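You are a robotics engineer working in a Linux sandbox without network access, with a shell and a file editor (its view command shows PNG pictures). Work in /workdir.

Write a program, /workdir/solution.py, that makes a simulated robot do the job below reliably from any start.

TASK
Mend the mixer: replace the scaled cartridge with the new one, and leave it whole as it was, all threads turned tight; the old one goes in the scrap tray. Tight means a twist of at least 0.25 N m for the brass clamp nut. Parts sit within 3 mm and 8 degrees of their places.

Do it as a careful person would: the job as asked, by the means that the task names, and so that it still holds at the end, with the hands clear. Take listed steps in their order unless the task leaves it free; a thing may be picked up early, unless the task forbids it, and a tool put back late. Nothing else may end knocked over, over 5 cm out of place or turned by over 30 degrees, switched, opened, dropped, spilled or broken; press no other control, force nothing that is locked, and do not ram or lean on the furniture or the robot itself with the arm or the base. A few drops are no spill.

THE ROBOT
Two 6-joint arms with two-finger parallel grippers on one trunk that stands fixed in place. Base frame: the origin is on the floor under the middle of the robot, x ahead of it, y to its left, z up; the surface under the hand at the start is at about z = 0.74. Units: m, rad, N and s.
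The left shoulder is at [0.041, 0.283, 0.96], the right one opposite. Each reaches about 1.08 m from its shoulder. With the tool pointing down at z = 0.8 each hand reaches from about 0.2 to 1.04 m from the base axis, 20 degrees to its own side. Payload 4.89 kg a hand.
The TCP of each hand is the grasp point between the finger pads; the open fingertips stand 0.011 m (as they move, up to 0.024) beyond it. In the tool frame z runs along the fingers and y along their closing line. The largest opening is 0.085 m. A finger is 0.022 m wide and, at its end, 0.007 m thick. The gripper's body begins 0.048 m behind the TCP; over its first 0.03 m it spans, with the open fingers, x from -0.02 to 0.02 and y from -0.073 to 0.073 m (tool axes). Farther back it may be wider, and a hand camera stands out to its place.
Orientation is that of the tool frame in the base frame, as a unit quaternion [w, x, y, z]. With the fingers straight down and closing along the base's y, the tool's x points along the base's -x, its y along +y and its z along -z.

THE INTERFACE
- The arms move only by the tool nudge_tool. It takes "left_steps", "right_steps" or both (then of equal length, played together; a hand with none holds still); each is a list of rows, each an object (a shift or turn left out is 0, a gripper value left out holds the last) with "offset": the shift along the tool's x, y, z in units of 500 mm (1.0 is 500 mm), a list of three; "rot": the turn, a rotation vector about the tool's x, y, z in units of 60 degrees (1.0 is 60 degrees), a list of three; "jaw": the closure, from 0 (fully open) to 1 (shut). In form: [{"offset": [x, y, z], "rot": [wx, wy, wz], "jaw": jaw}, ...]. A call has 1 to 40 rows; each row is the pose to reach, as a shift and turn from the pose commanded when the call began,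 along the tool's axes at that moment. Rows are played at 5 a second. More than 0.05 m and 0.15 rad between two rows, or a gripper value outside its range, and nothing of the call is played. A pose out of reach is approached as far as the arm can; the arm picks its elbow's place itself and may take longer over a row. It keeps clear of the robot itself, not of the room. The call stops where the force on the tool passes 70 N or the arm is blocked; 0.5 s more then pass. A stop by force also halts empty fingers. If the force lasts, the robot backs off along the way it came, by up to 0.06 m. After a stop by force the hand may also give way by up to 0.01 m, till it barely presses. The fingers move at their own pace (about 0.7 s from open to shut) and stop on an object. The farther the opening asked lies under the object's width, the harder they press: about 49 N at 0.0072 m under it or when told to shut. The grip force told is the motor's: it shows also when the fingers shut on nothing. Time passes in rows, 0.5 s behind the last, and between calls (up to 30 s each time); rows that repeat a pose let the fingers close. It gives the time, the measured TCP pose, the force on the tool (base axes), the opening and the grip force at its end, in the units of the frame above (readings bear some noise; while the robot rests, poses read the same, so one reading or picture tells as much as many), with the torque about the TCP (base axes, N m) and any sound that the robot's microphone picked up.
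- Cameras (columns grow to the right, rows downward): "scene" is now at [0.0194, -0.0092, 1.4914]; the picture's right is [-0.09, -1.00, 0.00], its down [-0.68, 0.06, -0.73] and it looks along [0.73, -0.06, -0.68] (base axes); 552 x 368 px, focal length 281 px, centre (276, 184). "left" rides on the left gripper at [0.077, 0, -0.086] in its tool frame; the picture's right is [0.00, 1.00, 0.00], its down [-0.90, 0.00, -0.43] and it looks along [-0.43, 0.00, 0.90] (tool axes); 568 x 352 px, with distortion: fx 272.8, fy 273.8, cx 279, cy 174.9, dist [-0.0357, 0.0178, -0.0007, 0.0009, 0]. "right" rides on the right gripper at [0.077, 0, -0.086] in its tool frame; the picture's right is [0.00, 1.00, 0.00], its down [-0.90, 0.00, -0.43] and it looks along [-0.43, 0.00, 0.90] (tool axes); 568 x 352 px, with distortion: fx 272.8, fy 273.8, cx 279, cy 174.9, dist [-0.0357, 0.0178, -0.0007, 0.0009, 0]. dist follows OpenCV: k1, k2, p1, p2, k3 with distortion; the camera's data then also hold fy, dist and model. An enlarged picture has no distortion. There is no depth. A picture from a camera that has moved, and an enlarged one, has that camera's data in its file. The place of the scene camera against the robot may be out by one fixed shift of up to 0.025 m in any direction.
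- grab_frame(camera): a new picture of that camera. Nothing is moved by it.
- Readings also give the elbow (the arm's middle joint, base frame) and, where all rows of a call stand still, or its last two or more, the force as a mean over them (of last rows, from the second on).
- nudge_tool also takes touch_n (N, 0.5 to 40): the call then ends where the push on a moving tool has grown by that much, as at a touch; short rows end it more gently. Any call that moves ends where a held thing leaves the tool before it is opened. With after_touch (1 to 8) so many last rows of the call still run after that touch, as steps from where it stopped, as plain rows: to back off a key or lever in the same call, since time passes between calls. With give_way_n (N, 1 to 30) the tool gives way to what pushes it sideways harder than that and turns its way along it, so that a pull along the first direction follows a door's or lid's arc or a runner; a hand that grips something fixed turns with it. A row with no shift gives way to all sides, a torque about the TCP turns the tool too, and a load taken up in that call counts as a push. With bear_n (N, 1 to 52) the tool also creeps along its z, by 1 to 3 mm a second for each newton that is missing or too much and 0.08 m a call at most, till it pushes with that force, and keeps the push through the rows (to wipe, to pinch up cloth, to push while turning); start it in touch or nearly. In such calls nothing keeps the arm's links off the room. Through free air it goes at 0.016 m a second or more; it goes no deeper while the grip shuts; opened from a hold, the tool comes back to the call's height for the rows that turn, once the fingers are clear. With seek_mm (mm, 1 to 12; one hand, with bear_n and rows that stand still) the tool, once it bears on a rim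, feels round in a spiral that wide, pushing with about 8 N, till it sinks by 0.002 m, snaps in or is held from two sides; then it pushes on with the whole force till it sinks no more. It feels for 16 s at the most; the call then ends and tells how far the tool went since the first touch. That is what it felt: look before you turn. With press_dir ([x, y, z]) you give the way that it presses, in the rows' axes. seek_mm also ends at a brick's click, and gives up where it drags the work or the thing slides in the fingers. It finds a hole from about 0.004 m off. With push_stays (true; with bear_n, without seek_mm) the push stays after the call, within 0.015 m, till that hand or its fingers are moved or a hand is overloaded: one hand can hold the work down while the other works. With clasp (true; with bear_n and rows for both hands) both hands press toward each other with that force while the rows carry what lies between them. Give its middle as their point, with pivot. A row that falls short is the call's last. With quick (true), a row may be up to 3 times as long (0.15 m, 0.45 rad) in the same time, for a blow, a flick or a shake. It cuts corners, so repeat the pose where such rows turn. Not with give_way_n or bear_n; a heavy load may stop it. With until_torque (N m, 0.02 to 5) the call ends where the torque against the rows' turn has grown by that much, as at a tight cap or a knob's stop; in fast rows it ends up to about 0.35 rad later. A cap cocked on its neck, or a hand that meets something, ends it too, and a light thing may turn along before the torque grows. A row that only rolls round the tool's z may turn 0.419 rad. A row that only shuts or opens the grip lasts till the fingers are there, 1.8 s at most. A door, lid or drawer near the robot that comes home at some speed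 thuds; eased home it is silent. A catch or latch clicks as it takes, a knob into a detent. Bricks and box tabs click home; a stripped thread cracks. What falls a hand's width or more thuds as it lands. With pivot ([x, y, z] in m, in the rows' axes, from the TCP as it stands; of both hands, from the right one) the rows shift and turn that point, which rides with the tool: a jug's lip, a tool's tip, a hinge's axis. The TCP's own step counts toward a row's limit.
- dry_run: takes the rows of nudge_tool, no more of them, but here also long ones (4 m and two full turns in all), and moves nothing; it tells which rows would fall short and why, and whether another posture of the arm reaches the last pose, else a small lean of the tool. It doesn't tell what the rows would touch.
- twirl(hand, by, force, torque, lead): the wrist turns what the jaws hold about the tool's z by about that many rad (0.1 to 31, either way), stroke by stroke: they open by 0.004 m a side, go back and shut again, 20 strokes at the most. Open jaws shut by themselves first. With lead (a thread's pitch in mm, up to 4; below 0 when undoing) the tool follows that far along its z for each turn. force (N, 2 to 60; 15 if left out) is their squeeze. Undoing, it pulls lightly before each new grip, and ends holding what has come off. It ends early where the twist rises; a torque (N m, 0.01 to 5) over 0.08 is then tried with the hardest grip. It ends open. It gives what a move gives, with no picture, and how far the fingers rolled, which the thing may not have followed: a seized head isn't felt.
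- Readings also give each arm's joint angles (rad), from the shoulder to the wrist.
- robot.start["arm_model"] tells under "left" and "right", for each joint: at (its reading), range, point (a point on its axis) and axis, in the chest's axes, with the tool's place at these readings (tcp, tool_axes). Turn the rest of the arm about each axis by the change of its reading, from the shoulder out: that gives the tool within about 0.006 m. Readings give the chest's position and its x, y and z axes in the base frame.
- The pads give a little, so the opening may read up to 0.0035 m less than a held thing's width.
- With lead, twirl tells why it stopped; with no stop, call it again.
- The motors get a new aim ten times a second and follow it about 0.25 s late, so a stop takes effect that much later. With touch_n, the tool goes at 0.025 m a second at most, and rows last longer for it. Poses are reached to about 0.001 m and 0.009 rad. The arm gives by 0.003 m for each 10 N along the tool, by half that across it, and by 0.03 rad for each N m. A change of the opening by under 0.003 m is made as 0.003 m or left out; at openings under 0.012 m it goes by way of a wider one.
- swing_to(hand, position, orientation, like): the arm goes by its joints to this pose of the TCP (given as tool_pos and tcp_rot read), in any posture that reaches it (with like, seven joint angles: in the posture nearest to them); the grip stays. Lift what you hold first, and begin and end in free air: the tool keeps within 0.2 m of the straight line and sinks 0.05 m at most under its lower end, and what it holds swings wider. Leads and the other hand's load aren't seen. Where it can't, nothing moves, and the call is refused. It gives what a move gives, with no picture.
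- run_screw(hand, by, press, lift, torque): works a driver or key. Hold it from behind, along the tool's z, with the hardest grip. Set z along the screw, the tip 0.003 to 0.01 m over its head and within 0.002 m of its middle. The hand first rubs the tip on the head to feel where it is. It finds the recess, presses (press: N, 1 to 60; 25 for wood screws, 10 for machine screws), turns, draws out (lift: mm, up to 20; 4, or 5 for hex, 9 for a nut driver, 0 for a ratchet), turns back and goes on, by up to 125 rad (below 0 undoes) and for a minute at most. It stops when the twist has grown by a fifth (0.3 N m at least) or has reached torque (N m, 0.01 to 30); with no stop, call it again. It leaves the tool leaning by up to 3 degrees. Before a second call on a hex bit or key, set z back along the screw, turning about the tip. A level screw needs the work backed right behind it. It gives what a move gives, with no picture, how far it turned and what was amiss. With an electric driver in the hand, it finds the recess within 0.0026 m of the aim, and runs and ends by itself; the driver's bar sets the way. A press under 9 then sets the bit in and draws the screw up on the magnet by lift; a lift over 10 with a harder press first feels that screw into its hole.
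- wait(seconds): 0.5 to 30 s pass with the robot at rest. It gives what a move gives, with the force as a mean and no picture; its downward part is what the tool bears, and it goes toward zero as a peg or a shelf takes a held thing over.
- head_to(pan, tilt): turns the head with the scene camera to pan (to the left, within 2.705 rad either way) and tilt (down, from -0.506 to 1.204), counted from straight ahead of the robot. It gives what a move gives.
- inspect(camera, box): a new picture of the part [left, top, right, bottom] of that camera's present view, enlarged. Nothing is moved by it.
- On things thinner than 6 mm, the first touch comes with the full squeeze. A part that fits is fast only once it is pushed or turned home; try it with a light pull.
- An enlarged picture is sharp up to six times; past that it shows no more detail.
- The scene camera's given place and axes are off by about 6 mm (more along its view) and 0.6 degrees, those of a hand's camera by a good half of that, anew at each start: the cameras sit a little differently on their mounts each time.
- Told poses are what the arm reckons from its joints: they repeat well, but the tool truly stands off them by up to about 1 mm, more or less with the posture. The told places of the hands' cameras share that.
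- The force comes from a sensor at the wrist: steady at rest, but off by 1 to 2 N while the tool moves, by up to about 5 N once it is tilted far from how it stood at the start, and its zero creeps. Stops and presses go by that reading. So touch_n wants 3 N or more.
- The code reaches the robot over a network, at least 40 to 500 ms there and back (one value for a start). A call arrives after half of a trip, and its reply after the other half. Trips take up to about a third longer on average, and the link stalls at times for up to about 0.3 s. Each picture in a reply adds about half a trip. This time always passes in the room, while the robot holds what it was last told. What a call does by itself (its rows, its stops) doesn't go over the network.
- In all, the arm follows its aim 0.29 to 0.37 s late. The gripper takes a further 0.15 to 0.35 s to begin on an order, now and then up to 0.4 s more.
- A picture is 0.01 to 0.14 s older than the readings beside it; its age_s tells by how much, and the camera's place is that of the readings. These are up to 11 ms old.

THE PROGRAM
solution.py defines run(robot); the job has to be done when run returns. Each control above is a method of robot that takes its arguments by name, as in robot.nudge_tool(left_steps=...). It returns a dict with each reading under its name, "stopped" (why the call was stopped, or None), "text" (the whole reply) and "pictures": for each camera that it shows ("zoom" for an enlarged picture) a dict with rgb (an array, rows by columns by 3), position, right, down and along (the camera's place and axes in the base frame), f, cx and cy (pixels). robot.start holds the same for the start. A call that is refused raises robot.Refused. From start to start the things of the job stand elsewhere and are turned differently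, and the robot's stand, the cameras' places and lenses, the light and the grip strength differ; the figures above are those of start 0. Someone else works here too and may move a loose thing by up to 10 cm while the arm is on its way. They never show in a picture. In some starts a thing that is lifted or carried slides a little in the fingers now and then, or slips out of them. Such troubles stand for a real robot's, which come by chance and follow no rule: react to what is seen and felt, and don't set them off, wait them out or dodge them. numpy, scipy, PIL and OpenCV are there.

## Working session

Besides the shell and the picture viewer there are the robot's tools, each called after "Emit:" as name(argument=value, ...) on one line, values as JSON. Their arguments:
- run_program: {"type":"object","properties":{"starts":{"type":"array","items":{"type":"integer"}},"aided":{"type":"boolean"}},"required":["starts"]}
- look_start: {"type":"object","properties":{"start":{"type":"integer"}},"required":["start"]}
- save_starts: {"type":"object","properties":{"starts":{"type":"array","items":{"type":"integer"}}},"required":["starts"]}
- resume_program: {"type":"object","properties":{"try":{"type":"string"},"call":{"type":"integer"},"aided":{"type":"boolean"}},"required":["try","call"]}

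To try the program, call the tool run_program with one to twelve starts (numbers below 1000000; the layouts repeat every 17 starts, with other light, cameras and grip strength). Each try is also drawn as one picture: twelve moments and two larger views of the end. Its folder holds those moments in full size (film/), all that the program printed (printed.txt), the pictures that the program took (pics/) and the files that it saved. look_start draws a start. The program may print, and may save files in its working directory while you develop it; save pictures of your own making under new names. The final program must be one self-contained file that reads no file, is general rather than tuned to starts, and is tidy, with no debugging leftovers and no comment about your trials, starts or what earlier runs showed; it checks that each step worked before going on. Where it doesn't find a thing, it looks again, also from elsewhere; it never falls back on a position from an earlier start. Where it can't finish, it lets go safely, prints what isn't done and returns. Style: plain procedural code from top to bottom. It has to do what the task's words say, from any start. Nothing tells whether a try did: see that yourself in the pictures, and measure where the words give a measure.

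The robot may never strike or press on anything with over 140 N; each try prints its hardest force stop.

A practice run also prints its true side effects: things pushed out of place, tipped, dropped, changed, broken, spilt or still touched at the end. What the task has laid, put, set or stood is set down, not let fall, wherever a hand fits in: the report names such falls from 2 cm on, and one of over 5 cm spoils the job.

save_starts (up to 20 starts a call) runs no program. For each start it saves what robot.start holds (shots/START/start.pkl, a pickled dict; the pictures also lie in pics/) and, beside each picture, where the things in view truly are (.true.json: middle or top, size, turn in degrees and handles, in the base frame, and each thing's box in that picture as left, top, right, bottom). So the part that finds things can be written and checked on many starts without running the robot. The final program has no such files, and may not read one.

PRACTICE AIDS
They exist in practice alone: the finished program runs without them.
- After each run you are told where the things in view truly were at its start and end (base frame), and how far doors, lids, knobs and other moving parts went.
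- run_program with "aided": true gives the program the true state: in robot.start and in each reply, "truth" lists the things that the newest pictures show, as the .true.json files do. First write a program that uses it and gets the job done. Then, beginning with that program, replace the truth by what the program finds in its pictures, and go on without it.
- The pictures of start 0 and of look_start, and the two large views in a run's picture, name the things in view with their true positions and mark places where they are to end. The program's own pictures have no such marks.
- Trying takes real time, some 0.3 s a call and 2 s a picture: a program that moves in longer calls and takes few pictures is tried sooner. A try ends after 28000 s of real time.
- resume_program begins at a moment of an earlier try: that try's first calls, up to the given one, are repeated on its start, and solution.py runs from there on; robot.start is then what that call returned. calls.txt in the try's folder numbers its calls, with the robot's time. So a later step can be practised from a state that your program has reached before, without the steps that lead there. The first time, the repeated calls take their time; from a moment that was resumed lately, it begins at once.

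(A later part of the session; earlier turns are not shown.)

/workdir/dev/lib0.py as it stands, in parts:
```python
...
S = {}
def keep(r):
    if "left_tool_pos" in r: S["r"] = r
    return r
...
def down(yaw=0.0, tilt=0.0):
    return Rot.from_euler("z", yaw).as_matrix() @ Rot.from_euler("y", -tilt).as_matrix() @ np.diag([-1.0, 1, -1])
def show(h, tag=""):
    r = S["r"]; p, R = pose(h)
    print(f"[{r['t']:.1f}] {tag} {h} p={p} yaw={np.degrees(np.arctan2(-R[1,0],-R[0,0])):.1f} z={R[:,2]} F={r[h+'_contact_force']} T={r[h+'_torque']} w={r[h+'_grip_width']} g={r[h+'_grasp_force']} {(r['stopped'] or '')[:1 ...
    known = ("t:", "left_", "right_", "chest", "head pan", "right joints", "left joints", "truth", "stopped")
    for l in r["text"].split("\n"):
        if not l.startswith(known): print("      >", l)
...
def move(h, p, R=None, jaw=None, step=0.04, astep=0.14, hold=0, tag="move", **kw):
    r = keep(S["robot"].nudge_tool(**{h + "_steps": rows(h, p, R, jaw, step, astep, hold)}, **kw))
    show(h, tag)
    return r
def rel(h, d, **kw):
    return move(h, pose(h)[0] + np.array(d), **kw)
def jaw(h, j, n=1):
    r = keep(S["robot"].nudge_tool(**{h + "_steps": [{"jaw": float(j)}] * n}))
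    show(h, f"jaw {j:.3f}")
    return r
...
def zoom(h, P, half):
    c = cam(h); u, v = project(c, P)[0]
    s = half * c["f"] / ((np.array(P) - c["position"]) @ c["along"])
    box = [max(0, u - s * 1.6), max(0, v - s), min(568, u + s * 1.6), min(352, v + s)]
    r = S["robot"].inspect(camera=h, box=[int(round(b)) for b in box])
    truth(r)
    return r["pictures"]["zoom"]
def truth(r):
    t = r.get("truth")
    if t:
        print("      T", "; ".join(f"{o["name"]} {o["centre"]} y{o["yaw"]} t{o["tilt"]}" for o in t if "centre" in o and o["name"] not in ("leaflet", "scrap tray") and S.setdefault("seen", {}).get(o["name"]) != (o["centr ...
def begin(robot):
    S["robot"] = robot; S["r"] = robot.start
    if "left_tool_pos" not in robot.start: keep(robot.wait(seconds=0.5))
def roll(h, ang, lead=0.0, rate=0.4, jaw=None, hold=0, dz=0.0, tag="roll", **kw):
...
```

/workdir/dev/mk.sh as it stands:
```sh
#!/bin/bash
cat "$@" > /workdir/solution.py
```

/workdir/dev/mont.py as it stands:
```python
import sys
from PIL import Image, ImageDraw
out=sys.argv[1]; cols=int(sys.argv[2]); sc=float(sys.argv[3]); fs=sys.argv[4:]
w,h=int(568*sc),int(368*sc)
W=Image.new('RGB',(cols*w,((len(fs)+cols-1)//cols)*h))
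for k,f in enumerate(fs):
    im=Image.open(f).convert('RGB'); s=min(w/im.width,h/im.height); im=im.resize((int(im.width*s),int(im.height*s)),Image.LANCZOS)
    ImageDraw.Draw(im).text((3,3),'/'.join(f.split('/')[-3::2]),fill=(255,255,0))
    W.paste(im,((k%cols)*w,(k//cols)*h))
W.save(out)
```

Emit:
resume_program(try="runs/010_start0", call=156, aided=true)

```text
start 0: the program ran to its end; ended at 306 s after 43 calls; force stops 0; side effects: mixer nut is still touched; picture: runs/011_start0/film.png
truly, at the start (base frame, m): new cartridge middle [0.657, -0.191, 0.773], turned 171.0 degrees; dome cover middle [0.8, -0.09, 0.841], turned -90.0 degrees; tap lever middle [0.768, -0.09, 0.881], turned -90.0 degrees; scrap tray top [0.792, 0.143, 0.744], turned -101.0 degrees
truly, at the end (base frame, m): new cartridge middle [0.799, -0.09, 0.851], turned -90.0 degrees; brass clamp nut middle [0.8, -0.09, 0.841], turned 101.0 degrees; dome cover middle [0.75, -0.33, 0.761], turned -89.0 degrees; tap lever middle [0.587, -0.33, 0.759], turned -90.0 degrees; scaled cartridge middle [0.78, 0.129, 0.777], turned -90.0 degrees; scrap tray top [0.792, 0.143, 0.744], turned -101.0 degrees; scrap tray middle [0.792, 0.143, 0.751], turned -101.0 degrees; leaflet middle [1.103, -0.112, 0.873], turned -96.0 degrees
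0.8543] yaw=-114.7 z=[ 0.0011 -0.0017 -1.    ] F=[-0.2, 0.4, 0.3] T=[-0.03, -0.02, 0.0] w=0.066 g=0.0 
[271.9] roll -4.00 j7=-1.742 right p=[ 0.7997 -0.0903  0.8538] yaw=114.3 z=[-0.0011 -0.0017 -1.    ] F=[0.1, 0.7, 0.4] T=[-0.07, 0.01, -0.01] w=0.066 g=0.1 
[274.1] jaw 1.000 right p=[ 0.8001 -0.09    0.8541] yaw=114.3 z=[ 0.0017 -0.0011 -1.    ] F=[0.5, 0.4, 0.7] T=[-0.04, 0.05, -0.01] w=0.05 g=47.7 
[277.2] roll 2.00 j7=0.258 right p=[ 0.7996 -0.0897  0.8536] yaw=-0.2 z=[-0.004  0.002 -1.   ] F=[0.4, 3.5, 0.1] T=[0.13, -0.02, 0.05] w=0.05 g=48.2 
[280.4] roll 2.00 j7=2.264 right p=[ 0.8    -0.0892  0.8529] yaw=-115.2 z=[ 0.0006  0.0028 -1.    ] F=[0.3, 3.0, 0.2] T=[0.19, -0.08, 0.05] w=0.05 g=47.8 
      T brass clamp nut [0.8, -0.09, 0.843] y140.0 t0
[282.1] jaw 0.224 right p=[ 0.7999 -0.09    0.8528] yaw=-114.7 z=[ 0.0016 -0.0061 -1.    ] F=[0.3, 0.0, 0.6] T=[0.04, 0.06, 0.0] w=0.066 g=0.0 
[284.8] roll -4.00 j7=-1.742 right p=[ 0.7999 -0.0899  0.853 ] yaw=114.4 z=[ 0.0012 -0.0055 -1.    ] F=[0.3, -0.1, 0.5] T=[0.04, 0.07, -0.01] w=0.066 g=0.1 
[286.8] jaw 1.000 right p=[ 0.8    -0.0898  0.853 ] yaw=114.4 z=[ 0.0023 -0.0038 -1.    ] F=[0.3, -0.1, 0.4] T=[0.02, 0.05, -0.01] w=0.05 g=48.3 
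[289.9] roll 2.00 j7=0.257 right p=[ 0.7994 -0.0895  0.8523] yaw=-0.2 z=[-0.006  0.002 -1.   ] F=[1.2, 3.0, 0.5] T=[-0.06, -0.38, -0.04] w=0.05 g=48.4 
[293.0] roll 2.00 j7=2.264 right p=[ 0.8003 -0.0892  0.8518] yaw=-115.1 z=[-0.0011  0.0017 -1.    ] F=[3.0, 4.8, 0.2] T=[0.07, 0.08, 0.06] w=0.05 g=48.3 
      T brass clamp nut [0.8, -0.09, 0.842] y-89.0 t0
[295.4] jaw 0.224 right p=[ 0.8003 -0.0892  0.8518] yaw=-115.2 z=[-0.0011  0.0017 -1.    ] F=[0.3, 0.0, 0.7] T=[0.05, 0.04, 0.02] w=0.0664 g=0.0 
[298.2] roll -4.00 j7=-1.742 right p=[ 0.8    -0.0902  0.8517] yaw=114.4 z=[-0.0005 -0.0044 -1.    ] F=[0.7, 0.6, 0.3] T=[-0.06, 0.11, 0.0] w=0.0664 g=0.0 
[300.4] jaw 1.000 right p=[ 0.8002 -0.0901  0.8517] yaw=114.3 z=[ 0.0023 -0.0039 -1.    ] F=[-1.4, -0.1, 0.4] T=[0.06, -0.46, 0.02] w=0.05 g=48.0 
[303.6] roll 2.00 j7=0.26 right p=[ 0.7993 -0.0897  0.851 ] yaw=-0.5 z=[-0.002  0.002 -1.   ] F=[1.8, 3.2, 0.7] T=[0.07, -0.04, -0.02] w=0.05 g=48.1 
[305.4] roll 2.00 j7=1.171 right p=[ 0.8002 -0.0902  0.8508] yaw=-52.6 z=[ 0.0018 -0.0009 -1.    ] F=[1.5, -1.7, 0.1] T=[0.22, -0.59, -0.94] w=0.05 g=48.0 stopped in row 7 (right hand): the torque grew by the amount asked; the commanded pose is now the measured one
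      T brass clamp nut [0.8, -0.09, 0.841] y101.0 t0
      T
```

```bash
cd /workdir; head -18 runs/011_start0/printed.txt | cut -c1-190; tail -3 runs/011_start0/calls.txt; cd dev; cat > e8.py <<'E'
def run(robot):
    begin(robot)
    M = np.array([0.8, -0.09, 0.0]); h="right"
    roll(h, 0.6, lead=0.002, hold=2, rate=0.2)
    for k in range(14):
        r = roll(h, 0.04, lead=0.002, hold=3)
        truth(robot.inspect(camera="scene", box=[258, 150, 300, 178])) if k % 4 == 3 else 0
    for k in range(5):
        r = roll(h, -0.04, lead=0.002, hold=3)
E
./mk.sh lib0.py e8.py
```

```text
[222.7] move right p=[ 0.8702 -0.3304  0.7633] yaw=0.1 z=[ 0.008  0.006 -1.   ] F=[0.1, 0.4, 0.1] T=[-0.03, 0.04, 0.0] w=0.0852 g=0.0 
[224.8] jaw 1.000 right p=[ 0.8701 -0.3304  0.7636] yaw=0.1 z=[ 0.008  0.006 -1.   ] F=[0.0, -0.2, 0.5] T=[0.02, 0.08, 0.0] w=0.0508 g=47.8 
      T new cartridge [0.799, -0.09, 0.851] y-90.0 t0; brass clamp nut [0.87, -0.331, 0.756] y-138.0 t0; dome cover [0.75, -0.33, 0.761] y-89.0 t0; tap lever [0.587, -0.33, 0.759] y-90.0 t0;
[226.6] move right p=[ 0.8704 -0.3305  0.9179] yaw=0.1 z=[ 0.006  0.006 -1.   ] F=[0.8, 0.7, -0.5] T=[-0.08, 0.14, 0.0] w=0.0508 g=47.9 
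[228.8] move right p=[ 0.8012 -0.0898  0.92  ] yaw=-0.0 z=[-0.004 -0.004 -1.   ] F=[0.4, 0.2, -1.1] T=[0.02, 0.07, 0.01] w=0.0508 g=48.2 
[230.5] roll -2.00 j7=-1.737 right p=[ 0.8014 -0.0897  0.9201] yaw=114.1 z=[-0.0005 -0.0044 -1.    ] F=[0.0, 0.0, -0.8] T=[0.01, 0.03, 0.0] w=0.0508 g=47.9 
[232.1] move right p=[ 0.8002 -0.0893  0.8902] yaw=114.5 z=[-0.0005 -0.0044 -1.    ] F=[-0.3, 0.6, -0.2] T=[-0.07, -0.03, 0.01] w=0.0508 g=48.0 
[235.3] move right p=[ 0.8001 -0.0906  0.8578] yaw=114.5 z=[-0.0005 -0.0044 -1.    ] F=[-0.2, 0.6, 1.4] T=[-0.06, 0.0, 0.01] w=0.0508 g=47.7 stopped in row 14 (right hand): the force on the 
      T brass clamp nut [0.8, -0.091, 0.85] y-24.0 t0
[238.6] roll 2.00 j7=0.255 right p=[ 0.7999 -0.0902  0.8568] yaw=-0.1 z=[-0.002 -0.004 -1.   ] F=[0.0, 0.7, -0.8] T=[-0.06, 0.01, -0.02] w=0.0508 g=48.1 
[241.8] roll 2.00 j7=2.255 right p=[ 0.8003 -0.0898  0.8561] yaw=-114.7 z=[-0.0044 -0.0005 -1.    ] F=[0.2, 0.5, -0.5] T=[-0.05, 0.02, 0.01] w=0.0508 g=48.3 
      T brass clamp nut [0.8, -0.09, 0.849] y107.0 t0
[243.3] jaw 0.224 right p=[ 0.8003 -0.0897  0.8562] yaw=-114.6 z=[-0.0044 -0.0005 -1.    ] F=[0.0, 0.5, 0.5] T=[-0.05, 0.0, 0.01] w=0.066 g=0.1 
[246.0] roll -4.00 j7=-1.744 right p=[ 0.7997 -0.0906  0.8563] yaw=114.5 z=[ 0.0023 -0.0038 -1.    ] F=[0.6, -0.3, 0.3] T=[0.07, 0.07, 0.01] w=0.066 g=0.1 
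[248.2] jaw 1.000 right p=[ 0.8003 -0.0903  0.8566] yaw=114.4 z=[ 0.0017 -0.0011 -1.    ] F=[3.6, 0.2, 0.5] T=[0.0, -0.18, 0.01] w=0.0508 g=47.9 
[251.6] roll 2.00 j7=0.262 right p=[ 0.7991 -0.0895  0.856 ] yaw=-0.5 z=[-0.004 -0.002 -1.   ] F=[-3.5, 2.8, -0.2] T=[-0.07, -0.07, 0.04] w=0.0508 g=47.5 
[254.7] roll 2.00 j7=2.257 right p=[ 0.8004 -0.0887  0.8555] yaw=-114.8 z=[-0.0011  0.0017 -1.    ] F=[1.4, 5.1, 0.1] T=[0.19, 0.02, 0.05] w=0.0508 g=48.8 
      T brass clamp nut [0.8, -0.09, 0.846] y-122.0 t0
197 305.4 s nudge_tool
198 305.5 s inspect
199 305.6 s inspect
```

Emit:
resume_program(try="runs/011_start0", call=196, aided=true)

```text
start 0: the program ran to its end; ended at 335 s after 23 calls; force stops 0; side effects: mixer nut is still touched; picture: runs/012_start0/film.png
truly, at the start (base frame, m): new cartridge middle [0.657, -0.191, 0.773], turned 171.0 degrees; dome cover middle [0.8, -0.09, 0.841], turned -90.0 degrees; tap lever middle [0.768, -0.09, 0.881], turned -90.0 degrees; scrap tray top [0.792, 0.143, 0.744], turned -101.0 degrees
truly, at the end (base frame, m): new cartridge middle [0.799, -0.09, 0.851], turned -90.0 degrees; brass clamp nut middle [0.8, -0.09, 0.841], turned 100.0 degrees; dome cover middle [0.75, -0.33, 0.761], turned -89.0 degrees; tap lever middle [0.587, -0.33, 0.759], turned -90.0 degrees; scaled cartridge middle [0.78, 0.129, 0.777], turned -90.0 degrees; scrap tray top [0.792, 0.143, 0.744], turned -101.0 degrees; scrap tray middle [0.792, 0.143, 0.751], turned -101.0 degrees; leaflet middle [1.103, -0.112, 0.873], turned -96.0 degrees
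0 t0; scaled cartridge [0.78, 0.129, 0.777] y-90.0 t0
[313.1] roll 0.04 j7=1.052 right p=[ 0.7996 -0.0894  0.8509] yaw=-45.7 z=[ 0.0026  0.0011 -1.    ] F=[1.9, 4.4, 2.0] T=[-0.54, 1.2, 0.24] w=0.05 g=47.5 
[314.6] roll 0.04 j7=1.087 right p=[ 0.7996 -0.0895  0.8509] yaw=-47.8 z=[ 0.0018 -0.0008 -1.    ] F=[4.2, 5.1, 0.7] T=[-0.46, 0.84, 0.42] w=0.05 g=47.2 
[316.1] roll 0.04 j7=1.124 right p=[ 0.7996 -0.0894  0.8508] yaw=-49.8 z=[ 0.0027  0.001  -1.    ] F=[-1.3, 2.9, 0.8] T=[0.21, -0.77, 0.57] w=0.05 g=48.1 
[317.7] roll 0.04 j7=1.159 right p=[ 0.7995 -0.0891  0.8506] yaw=-51.8 z=[ 0.0027  0.0009 -1.    ] F=[-0.6, 3.0, 0.1] T=[0.19, -0.59, 0.71] w=0.05 g=47.5 
      T brass clamp nut [0.8, -0.09, 0.841] y104.0 t0
[319.4] roll 0.04 j7=1.192 right p=[ 0.7996 -0.0891  0.8506] yaw=-53.7 z=[ 0.0009  0.0018 -1.    ] F=[2.7, 3.7, 0.3] T=[-0.18, 0.51, 0.77] w=0.05 g=48.2 
[320.9] roll 0.04 j7=1.23 right p=[ 0.7996 -0.0891  0.8505] yaw=-55.9 z=[ 0.0027  0.0008 -1.    ] F=[2.2, 3.9, 0.2] T=[-0.02, -0.02, 0.84] w=0.05 g=47.9 
[322.4] roll 0.04 j7=1.269 right p=[ 0.7999 -0.0895  0.8504] yaw=-58.2 z=[ 0.0027  0.0008 -1.    ] F=[3.1, 3.2, 0.0] T=[-0.09, 0.22, 0.89] w=0.0504 g=48.8 
[324.0] roll 0.04 j7=1.309 right p=[ 0.8002 -0.0903  0.8505] yaw=-60.5 z=[ 0.0017 -0.001  -1.    ] F=[3.1, 3.6, 0.0] T=[-0.11, 0.03, 0.81] w=0.0504 g=49.3 
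      T brass clamp nut [0.8, -0.09, 0.841] y100.0 t0
[325.7] roll 0.04 j7=1.356 right p=[ 0.7999 -0.0893  0.8504] yaw=-63.1 z=[ 0.0017 -0.001  -1.    ] F=[4.0, 3.8, 0.7] T=[-0.33, 0.81, 0.66] w=0.0508 g=49.5 
[327.2] roll 0.04 j7=1.393 right p=[ 0.8002 -0.0901  0.8502] yaw=-65.3 z=[ 0.0034 -0.0022 -1.    ] F=[1.1, 3.1, 0.3] T=[0.11, -0.5, 0.68] w=0.0508 g=48.4 
[328.9] roll -0.04 j7=1.389 right p=[ 0.8003 -0.0901  0.8503] yaw=-65.0 z=[ 0.0034 -0.0022 -1.    ] F=[-0.7, 0.1, 0.4] T=[0.19, -0.69, -0.27] w=0.0508 g=48.9 
[330.5] roll -0.04 j7=1.356 right p=[ 0.8004 -0.0903  0.8504] yaw=-63.1 z=[ 0.0034 -0.0021 -1.    ] F=[4.8, 0.3, -0.3] T=[-0.08, 0.52, -0.54] w=0.0508 g=49.3 
[332.0] roll -0.04 j7=1.312 right p=[ 0.8003 -0.0902  0.8503] yaw=-60.7 z=[ 0.0035 -0.002  -1.    ] F=[2.7, 0.6, 0.1] T=[-0.07, 0.16, -0.46] w=0.0508 g=49.1 
[333.6] roll -0.04 j7=1.264 right p=[ 0.8002 -0.0899  0.8503] yaw=-57.9 z=[-0.0018  0.001  -1.    ] F=[5.3, 1.1, 0.3] T=[-0.05, 0.27, -0.26] w=0.0504 g=48.6 
[335.1] roll -0.04 j7=1.225 right p=[ 0.8005 -0.0903  0.8503] yaw=-55.5 z=[ 0.0052 -0.0073 -1.    ] F=[5.5, 1.1, 0.5] T=[-0.05, 0.07, -0.23] w=0.05 g=47.2
```

```bash
cd /workdir; sed -e 's/right p=.*yaw/yaw/; s/z=\[[^]]*\]//' runs/012_start0/printed.txt | cut -c1-150
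```

```text
[305.3] roll 0.60 j7=0.86 yaw=-34.8  F=[1.9, 3.6, 0.4] T=[0.16, 0.11, 0.03] w=0.05 g=47.9 
[306.8] roll 0.04 j7=0.901 yaw=-37.0  F=[-1.0, 3.1, 1.0] T=[0.06, -0.22, 0.03] w=0.05 g=47.6 
[308.4] roll 0.04 j7=0.941 yaw=-39.3  F=[-0.3, 2.9, 0.1] T=[0.22, -0.35, 0.05] w=0.05 g=47.1 
[309.9] roll 0.04 j7=0.979 yaw=-41.5  F=[-0.5, 3.3, 0.0] T=[0.14, -0.34, 0.05] w=0.05 g=47.4 
[311.4] roll 0.04 j7=1.014 yaw=-43.4  F=[3.3, 4.4, 0.4] T=[-0.34, 0.71, 0.13] w=0.05 g=47.8 
      T new cartridge [0.799, -0.09, 0.851] y-90.0 t0; brass clamp nut [0.8, -0.09, 0.841] y112.0 t0; dome cover [0.75, -0.33, 0.761] y-89.0 t0; tap l
[313.1] roll 0.04 j7=1.052 yaw=-45.7  F=[1.9, 4.4, 2.0] T=[-0.54, 1.2, 0.24] w=0.05 g=47.5 
[314.6] roll 0.04 j7=1.087 yaw=-47.8  F=[4.2, 5.1, 0.7] T=[-0.46, 0.84, 0.42] w=0.05 g=47.2 
[316.1] roll 0.04 j7=1.124 yaw=-49.8  F=[-1.3, 2.9, 0.8] T=[0.21, -0.77, 0.57] w=0.05 g=48.1 
[317.7] roll 0.04 j7=1.159 yaw=-51.8  F=[-0.6, 3.0, 0.1] T=[0.19, -0.59, 0.71] w=0.05 g=47.5 
      T brass clamp nut [0.8, -0.09, 0.841] y104.0 t0
[319.4] roll 0.04 j7=1.192 yaw=-53.7  F=[2.7, 3.7, 0.3] T=[-0.18, 0.51, 0.77] w=0.05 g=48.2 
[320.9] roll 0.04 j7=1.23 yaw=-55.9  F=[2.2, 3.9, 0.2] T=[-0.02, -0.02, 0.84] w=0.05 g=47.9 
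[322.4] roll 0.04 j7=1.269 yaw=-58.2  F=[3.1, 3.2, 0.0] T=[-0.09, 0.22, 0.89] w=0.0504 g=48.8 
[324.0] roll 0.04 j7=1.309 yaw=-60.5  F=[3.1, 3.6, 0.0] T=[-0.11, 0.03, 0.81] w=0.0504 g=49.3 
      T brass clamp nut [0.8, -0.09, 0.841] y100.0 t0
[325.7] roll 0.04 j7=1.356 yaw=-63.1  F=[4.0, 3.8, 0.7] T=[-0.33, 0.81, 0.66] w=0.0508 g=49.5 
[327.2] roll 0.04 j7=1.393 yaw=-65.3  F=[1.1, 3.1, 0.3] T=[0.11, -0.5, 0.68] w=0.0508 g=48.4 
[328.9] roll -0.04 j7=1.389 yaw=-65.0  F=[-0.7, 0.1, 0.4] T=[0.19, -0.69, -0.27] w=0.0508 g=48.9 
[330.5] roll -0.04 j7=1.356 yaw=-63.1  F=[4.8, 0.3, -0.3] T=[-0.08, 0.52, -0.54] w=0.0508 g=49.3 
[332.0] roll -0.04 j7=1.312 yaw=-60.7  F=[2.7, 0.6, 0.1] T=[-0.07, 0.16, -0.46] w=0.0508 g=49.1 
[333.6] roll -0.04 j7=1.264 yaw=-57.9  F=[5.3, 1.1, 0.3] T=[-0.05, 0.27, -0.26] w=0.0504 g=48.6 
[335.1] roll -0.04 j7=1.225 yaw=-55.5  F=[5.5, 1.1, 0.5] T=[-0.05, 0.07, -0.23] w=0.05 g=47.2 
```

```bash
cd /workdir; grep "316.1" runs/012_start0/calls.txt; cd dev; cat > e9.py <<'E'
def pushhome(h, lim=30):
    for k in range(8):
        r = keep(S["robot"].nudge_tool(right_steps=[{"offset":[0,0,0.003/0.5]}]*3)); show(h, "push")
        truth(S["robot"].inspect(camera="scene", box=[258, 150, 300, 178]))
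        if r["right_contact_force"][2] > lim: break
def run(robot):
    begin(robot)
    M = np.array([0.8, -0.09, 0.0]); h="right"
    jaw(h, 0)
    rel(h, [0,0,0.07])
    D = np.array([0.75, -0.33, 0])
    move(h, D + [0, 0, 0.92], down(0))
    move(h, D + [0, 0, 0.81], down(0))
    zoom(h, D + [0, 0, 0.77], 0.04)
    move(h, D + [0, 0, 0.77], down(0), step=0.02)
    jaw(h, 1.0)
    zoom(h, D + [0, 0, 0.77], 0.04)
    rel(h, [0,0,0.155])
    move(h, M + [0, 0, 0.925], down(0))
    move(h, M + [0, 0, 0.895], step=0.01)
    move(h, M + [0, 0, 0.84], step=0.003, touch_n=4)
    pushhome(h)
    jaw(h, 0)
    rel(h, [0,0,0.07])
    zoom(h, M + [0, 0, 0.865], 0.04)
    D = np.array([0.6195, -0.33, 0])
    move(h, D + [0, 0, 0.92], down(0))
    move(h, D + [0, 0, 0.81], down(0))
    zoom(h, D + [0, 0, 0.77], 0.04)
    move(h, D + [0, 0, 0.764], down(0), step=0.02)
    jaw(h, 1.0)
    zoom(h, D + [0, 0, 0.77], 0.04)
    rel(h, [0,0,0.16])
    move(h, M + [0, 0, 0.925], down(0))
    move(h, M + [0, 0, 0.915], step=0.01)
    move(h, M + [0, 0, 0.87], step=0.003, touch_n=4)
    pushhome(h)
    jaw(h, 0)
    rel(h, [0,0,0.07])
    zoom(h, M + [0, 0, 0.885], 0.04)
E
./mk.sh lib0.py e9.py
```

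```text
205 316.1 s nudge_tool
```

Emit:
resume_program(try="runs/012_start0", call=205, aided=true)

```text
start 0: the program ran to its end; ended at 382 s after 58 calls; force stops 0; side effects: none; picture: runs/013_start0/film.png
truly, at the start (base frame, m): new cartridge middle [0.657, -0.191, 0.773], turned 171.0 degrees; dome cover middle [0.8, -0.09, 0.841], turned -90.0 degrees; tap lever middle [0.768, -0.09, 0.881], turned -90.0 degrees; scrap tray top [0.792, 0.143, 0.744], turned -101.0 degrees
truly, at the end (base frame, m): new cartridge middle [0.799, -0.09, 0.851], turned -90.0 degrees; brass clamp nut middle [0.8, -0.09, 0.841], turned 106.0 degrees; dome cover middle [0.8, -0.09, 0.841], turned -89.0 degrees; tap lever middle [0.768, -0.09, 0.881], turned -90.0 degrees; scaled cartridge middle [0.78, 0.129, 0.777], turned -90.0 degrees; scrap tray top [0.792, 0.143, 0.744], turned -101.0 degrees; scrap tray middle [0.792, 0.143, 0.751], turned -101.0 degrees; leaflet middle [1.103, -0.112, 0.873], turned -96.0 degrees
ight p=[ 0.6195 -0.3295  0.81  ] yaw=-0.0 z=[-0.004 -0.004 -1.   ] F=[-0.3, -0.1, 0.5] T=[0.02, -0.04, 0.01] w=0.0852 g=0.0 
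      T 
[355.6] move right p=[ 0.6198 -0.3295  0.7639] yaw=0.0 z=[-0.004  0.006 -1.   ] F=[0.7, -0.2, 0.1] T=[0.06, 0.12, 0.01] w=0.0852 g=0.0 
[358.0] jaw 1.000 right p=[ 0.6197 -0.3299  0.764 ] yaw=0.0 z=[-0.004  0.006 -1.   ] F=[0.6, 0.3, 0.7] T=[0.04, 0.1, 0.0] w=0.046 g=45.0 
      T 
[359.9] move right p=[ 0.619  -0.3296  0.9236] yaw=0.0 z=[-0.004  0.006 -1.   ] F=[0.0, 0.2, -0.8] T=[-0.01, -0.01, -0.02] w=0.046 g=44.8 
[363.1] move right p=[ 0.8009 -0.0904  0.9249] yaw=0.0 z=[ 0.006 -0.004 -1.   ] F=[-0.2, 0.1, -0.8] T=[0.01, -0.05, -0.01] w=0.046 g=44.6 
[364.9] move right p=[ 0.7996 -0.0899  0.915 ] yaw=0.0 z=[ 0.006 -0.004 -1.   ] F=[0.0, -0.6, -0.4] T=[0.1, 0.0, -0.02] w=0.046 g=44.7 
[367.9] move right p=[ 0.7997 -0.0898  0.8879] yaw=0.0 z=[ 0.006 -0.004 -1.   ] F=[0.2, 0.2, 0.7] T=[0.06, 0.05, -0.03] w=0.046 g=44.6 stopped in row 12 (right hand): the force on the tool changed by as much as was asked; the commanded pose now 
[369.2] push right p=[ 0.8001 -0.0896  0.8878] yaw=0.0 z=[ 0.004 -0.002 -1.   ] F=[-2.3, 0.1, 5.9] T=[0.07, 0.2, -0.02] w=0.046 g=45.6 
      T tap lever [0.768, -0.09, 0.882] y-90.0 t1
[370.7] push right p=[ 0.8    -0.0894  0.8876] yaw=0.0 z=[ 0.006 -0.002 -1.   ] F=[-1.4, -0.6, 9.7] T=[0.1, 0.21, -0.02] w=0.046 g=45.8 
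      T 
[372.2] push right p=[ 0.8    -0.0895  0.8874] yaw=0.0 z=[ 0.008 -0.002 -1.   ] F=[-2.9, -0.9, 15.0] T=[0.01, 0.18, -0.02] w=0.046 g=45.3 
      T 
[373.9] push right p=[ 0.7995 -0.0898  0.8865] yaw=-0.0 z=[ 0.008  0.    -1.   ] F=[-7.5, -2.1, 19.3] T=[0.08, 0.24, -0.02] w=0.046 g=45.3 
      > heard: snap
      T tap lever [0.768, -0.09, 0.881] y-90.0 t0
[375.4] push right p=[ 0.7995 -0.0898  0.8865] yaw=-0.1 z=[ 0.008 -0.    -1.   ] F=[-8.9, -2.5, 24.5] T=[0.03, 0.22, -0.04] w=0.046 g=45.3 
      T 
[376.8] push right p=[ 0.7998 -0.0896  0.8854] yaw=-0.1 z=[ 0.01   -0.004  -0.9999] F=[-9.0, -2.5, 28.2] T=[-0.05, 0.18, -0.06] w=0.046 g=45.4 
      T 
[378.3] push right p=[ 0.8001 -0.0897  0.8841] yaw=-0.1 z=[ 0.01 -0.   -1.  ] F=[-9.7, -2.9, 31.6] T=[0.01, 0.23, -0.03] w=0.046 g=45.4 
      T 
[380.8] jaw 0.000 right p=[ 0.8001 -0.0897  0.8841] yaw=-0.1 z=[ 0.01 -0.   -1.  ] F=[0.0, 0.3, 0.8] T=[-0.03, 0.01, 0.0] w=0.0848 g=0.0 
[381.9] move right p=[ 0.801  -0.0894  0.9375] yaw=-0.1 z=[ 0.004  0.002 -1.   ] F=[0.3, 0.5, 0.0] T=[-0.05, 0.05, -0.01] w=0.0848 g=0.1 
      T
```

```bash
cd /workdir; sed -e 's/ z=\[[^]]*\]//' runs/013_start0/printed.txt | grep -v "T $" | grep -A1 -B1 "push\|stopped\|heard" | cut -c1-170; python3 dev/mont.py pics/m.png 3 0.8 $(ls runs/013_start0/pics/*_zoom.png | tail -40 | while read f; do python3 -c "
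import json,sys
d=json.load(open('$f'.replace('.png','.json')))
if d['position'][0]>0.3: print('$f')"; done | tail -6)
```

```text
[331.2] move right p=[ 0.8002 -0.0897  0.8951] yaw=0.1 F=[0.9, 0.2, 0.0] T=[-0.03, 0.12, -0.01] w=0.0584 g=49.0 
[335.2] move right p=[ 0.8002 -0.0898  0.8524] yaw=0.1 F=[0.3, -0.1, 1.3] T=[0.08, 0.06, 0.0] w=0.0584 g=48.9 stopped in row 17 (right hand): the force on the tool change
[336.5] push right p=[ 0.8004 -0.0896  0.8522] yaw=0.1 F=[0.1, -0.3, 5.8] T=[0.12, 0.12, 0.01] w=0.0584 g=49.0 
      T dome cover [0.8, -0.09, 0.842] y-89.0 t0
[338.0] push right p=[ 0.8005 -0.0898  0.852 ] yaw=0.1 F=[-1.8, 0.8, 10.9] T=[0.08, 0.1, 0.01] w=0.0584 g=49.8 
      T dome cover [0.8, -0.09, 0.842] y-89.0 t1
[339.5] push right p=[ 0.7998 -0.0896  0.8511] yaw=0.1 F=[-3.4, 0.3, 15.3] T=[0.13, 0.14, -0.01] w=0.0584 g=49.0 
      > heard: snap
      T dome cover [0.8, -0.09, 0.841] y-89.0 t0
[341.0] push right p=[ 0.7998 -0.0896  0.851 ] yaw=0.1 F=[-4.9, -0.2, 21.0] T=[0.11, 0.19, -0.02] w=0.0584 g=48.1 
[342.4] push right p=[ 0.7998 -0.0895  0.8509] yaw=0.1 F=[-7.0, -0.4, 26.0] T=[0.03, 0.1, -0.03] w=0.0584 g=49.0 
[343.9] push right p=[ 0.8003 -0.0896  0.8486] yaw=0.0 F=[-6.1, -0.4, 26.9] T=[0.01, 0.11, -0.05] w=0.0584 g=48.3 
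[345.4] push right p=[ 0.801  -0.0896  0.8452] yaw=0.0 F=[-3.0, 0.2, 27.0] T=[0.0, 0.15, -0.04] w=0.0584 g=49.0 
[346.9] push right p=[ 0.8014 -0.0896  0.8422] yaw=0.0 F=[-3.1, -0.2, 25.9] T=[0.09, 0.01, -0.03] w=0.0584 g=48.8 
[349.2] jaw 0.000 right p=[ 0.8014 -0.0896  0.8422] yaw=0.0 F=[-0.4, -0.2, 0.5] T=[0.07, -0.06, 0.01] w=0.0852 g=0.0 
--
[364.9] move right p=[ 0.7996 -0.0899  0.915 ] yaw=0.0 F=[0.0, -0.6, -0.4] T=[0.1, 0.0, -0.02] w=0.046 g=44.7 
[367.9] move right p=[ 0.7997 -0.0898  0.8879] yaw=0.0 F=[0.2, 0.2, 0.7] T=[0.06, 0.05, -0.03] w=0.046 g=44.6 stopped in row 12 (right hand): the force on the tool change
[369.2] push right p=[ 0.8001 -0.0896  0.8878] yaw=0.0 F=[-2.3, 0.1, 5.9] T=[0.07, 0.2, -0.02] w=0.046 g=45.6 
      T tap lever [0.768, -0.09, 0.882] y-90.0 t1
[370.7] push right p=[ 0.8    -0.0894  0.8876] yaw=0.0 F=[-1.4, -0.6, 9.7] T=[0.1, 0.21, -0.02] w=0.046 g=45.8 
[372.2] push right p=[ 0.8    -0.0895  0.8874] yaw=0.0 F=[-2.9, -0.9, 15.0] T=[0.01, 0.18, -0.02] w=0.046 g=45.3 
[373.9] push right p=[ 0.7995 -0.0898  0.8865] yaw=-0.0 F=[-7.5, -2.1, 19.3] T=[0.08, 0.24, -0.02] w=0.046 g=45.3 
      > heard: snap
      T tap lever [0.768, -0.09, 0.881] y-90.0 t0
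[375.4] push right p=[ 0.7995 -0.0898  0.8865] yaw=-0.1 F=[-8.9, -2.5, 24.5] T=[0.03, 0.22, -0.04] w=0.046 g=45.3 
[376.8] push right p=[ 0.7998 -0.0896  0.8854] yaw=-0.1 F=[-9.0, -2.5, 28.2] T=[-0.05, 0.18, -0.06] w=0.046 g=45.4 
[378.3] push right p=[ 0.8001 -0.0897  0.8841] yaw=-0.1 F=[-9.7, -2.9, 31.6] T=[0.01, 0.23, -0.03] w=0.046 g=45.4 
[380.8] jaw 0.000 right p=[ 0.8001 -0.0897  0.8841] yaw=-0.1 F=[0.0, 0.3, 0.8] T=[-0.03, 0.01, 0.0] w=0.0848 g=0.0 
```

View /workdir/pics/m.png

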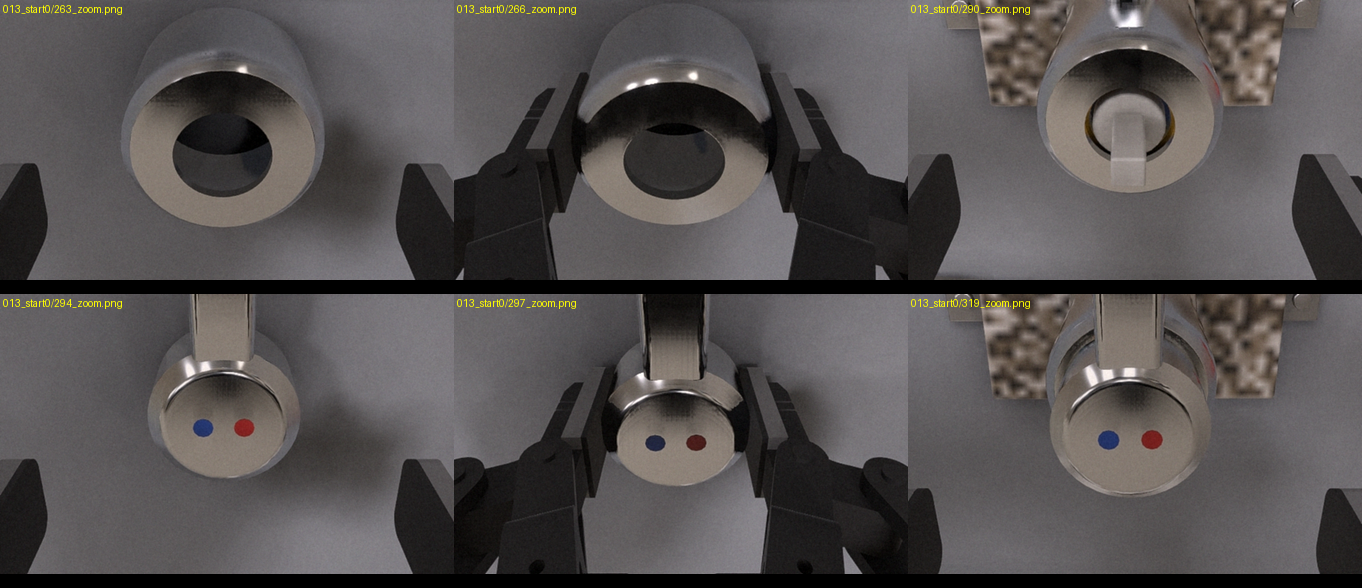

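```bash
cd /workdir; python3 - <<'E'
import pickle, numpy as np, cv2
from PIL import Image
tiles=[]
for i in range(17):
    c=pickle.load(open(f'shots/{i}/start.pkl','rb'))['pictures']['scene']
    res=0.005
    xs=np.arange(1.35,0.2,-res); ys=np.arange(0.8,-0.8,-res)
    X,Y=np.meshgrid(xs,ys,indexing='ij')
    d=np.stack([X,Y,np.full_like(X,0.74)],-1)-c['position']
    z=d@c['along']; u=c['cx']+c['f']*(d@c['right'])/z; v=c['cy']+c['f']*(d@c['down'])/z
    im=cv2.remap(c['rgb'],u.astype('f'),v.astype('f'),cv2.INTER_LINEAR)
    P=lambda x,y:(int((0.8-y)/res),int((1.35-x)/res))
    cv2.rectangle(im,P(0.5,-0.45),P(0.8,-0.15),(0,255,0),1)
    cv2.line(im,P(1.0,0.5),P(1.0,-0.5),(255,255,0),1)
    cv2.putText(im,str(i),(3,15),0,0.5,(255,255,0))
    tiles.append(im)
tiles+=[tiles[0]*0]*3
Image.fromarray(np.vstack([np.hstack(tiles[k*5:k*5+5]) for k in range(4)])).save('pics/m.png')
E
```

```text
(no output)
```

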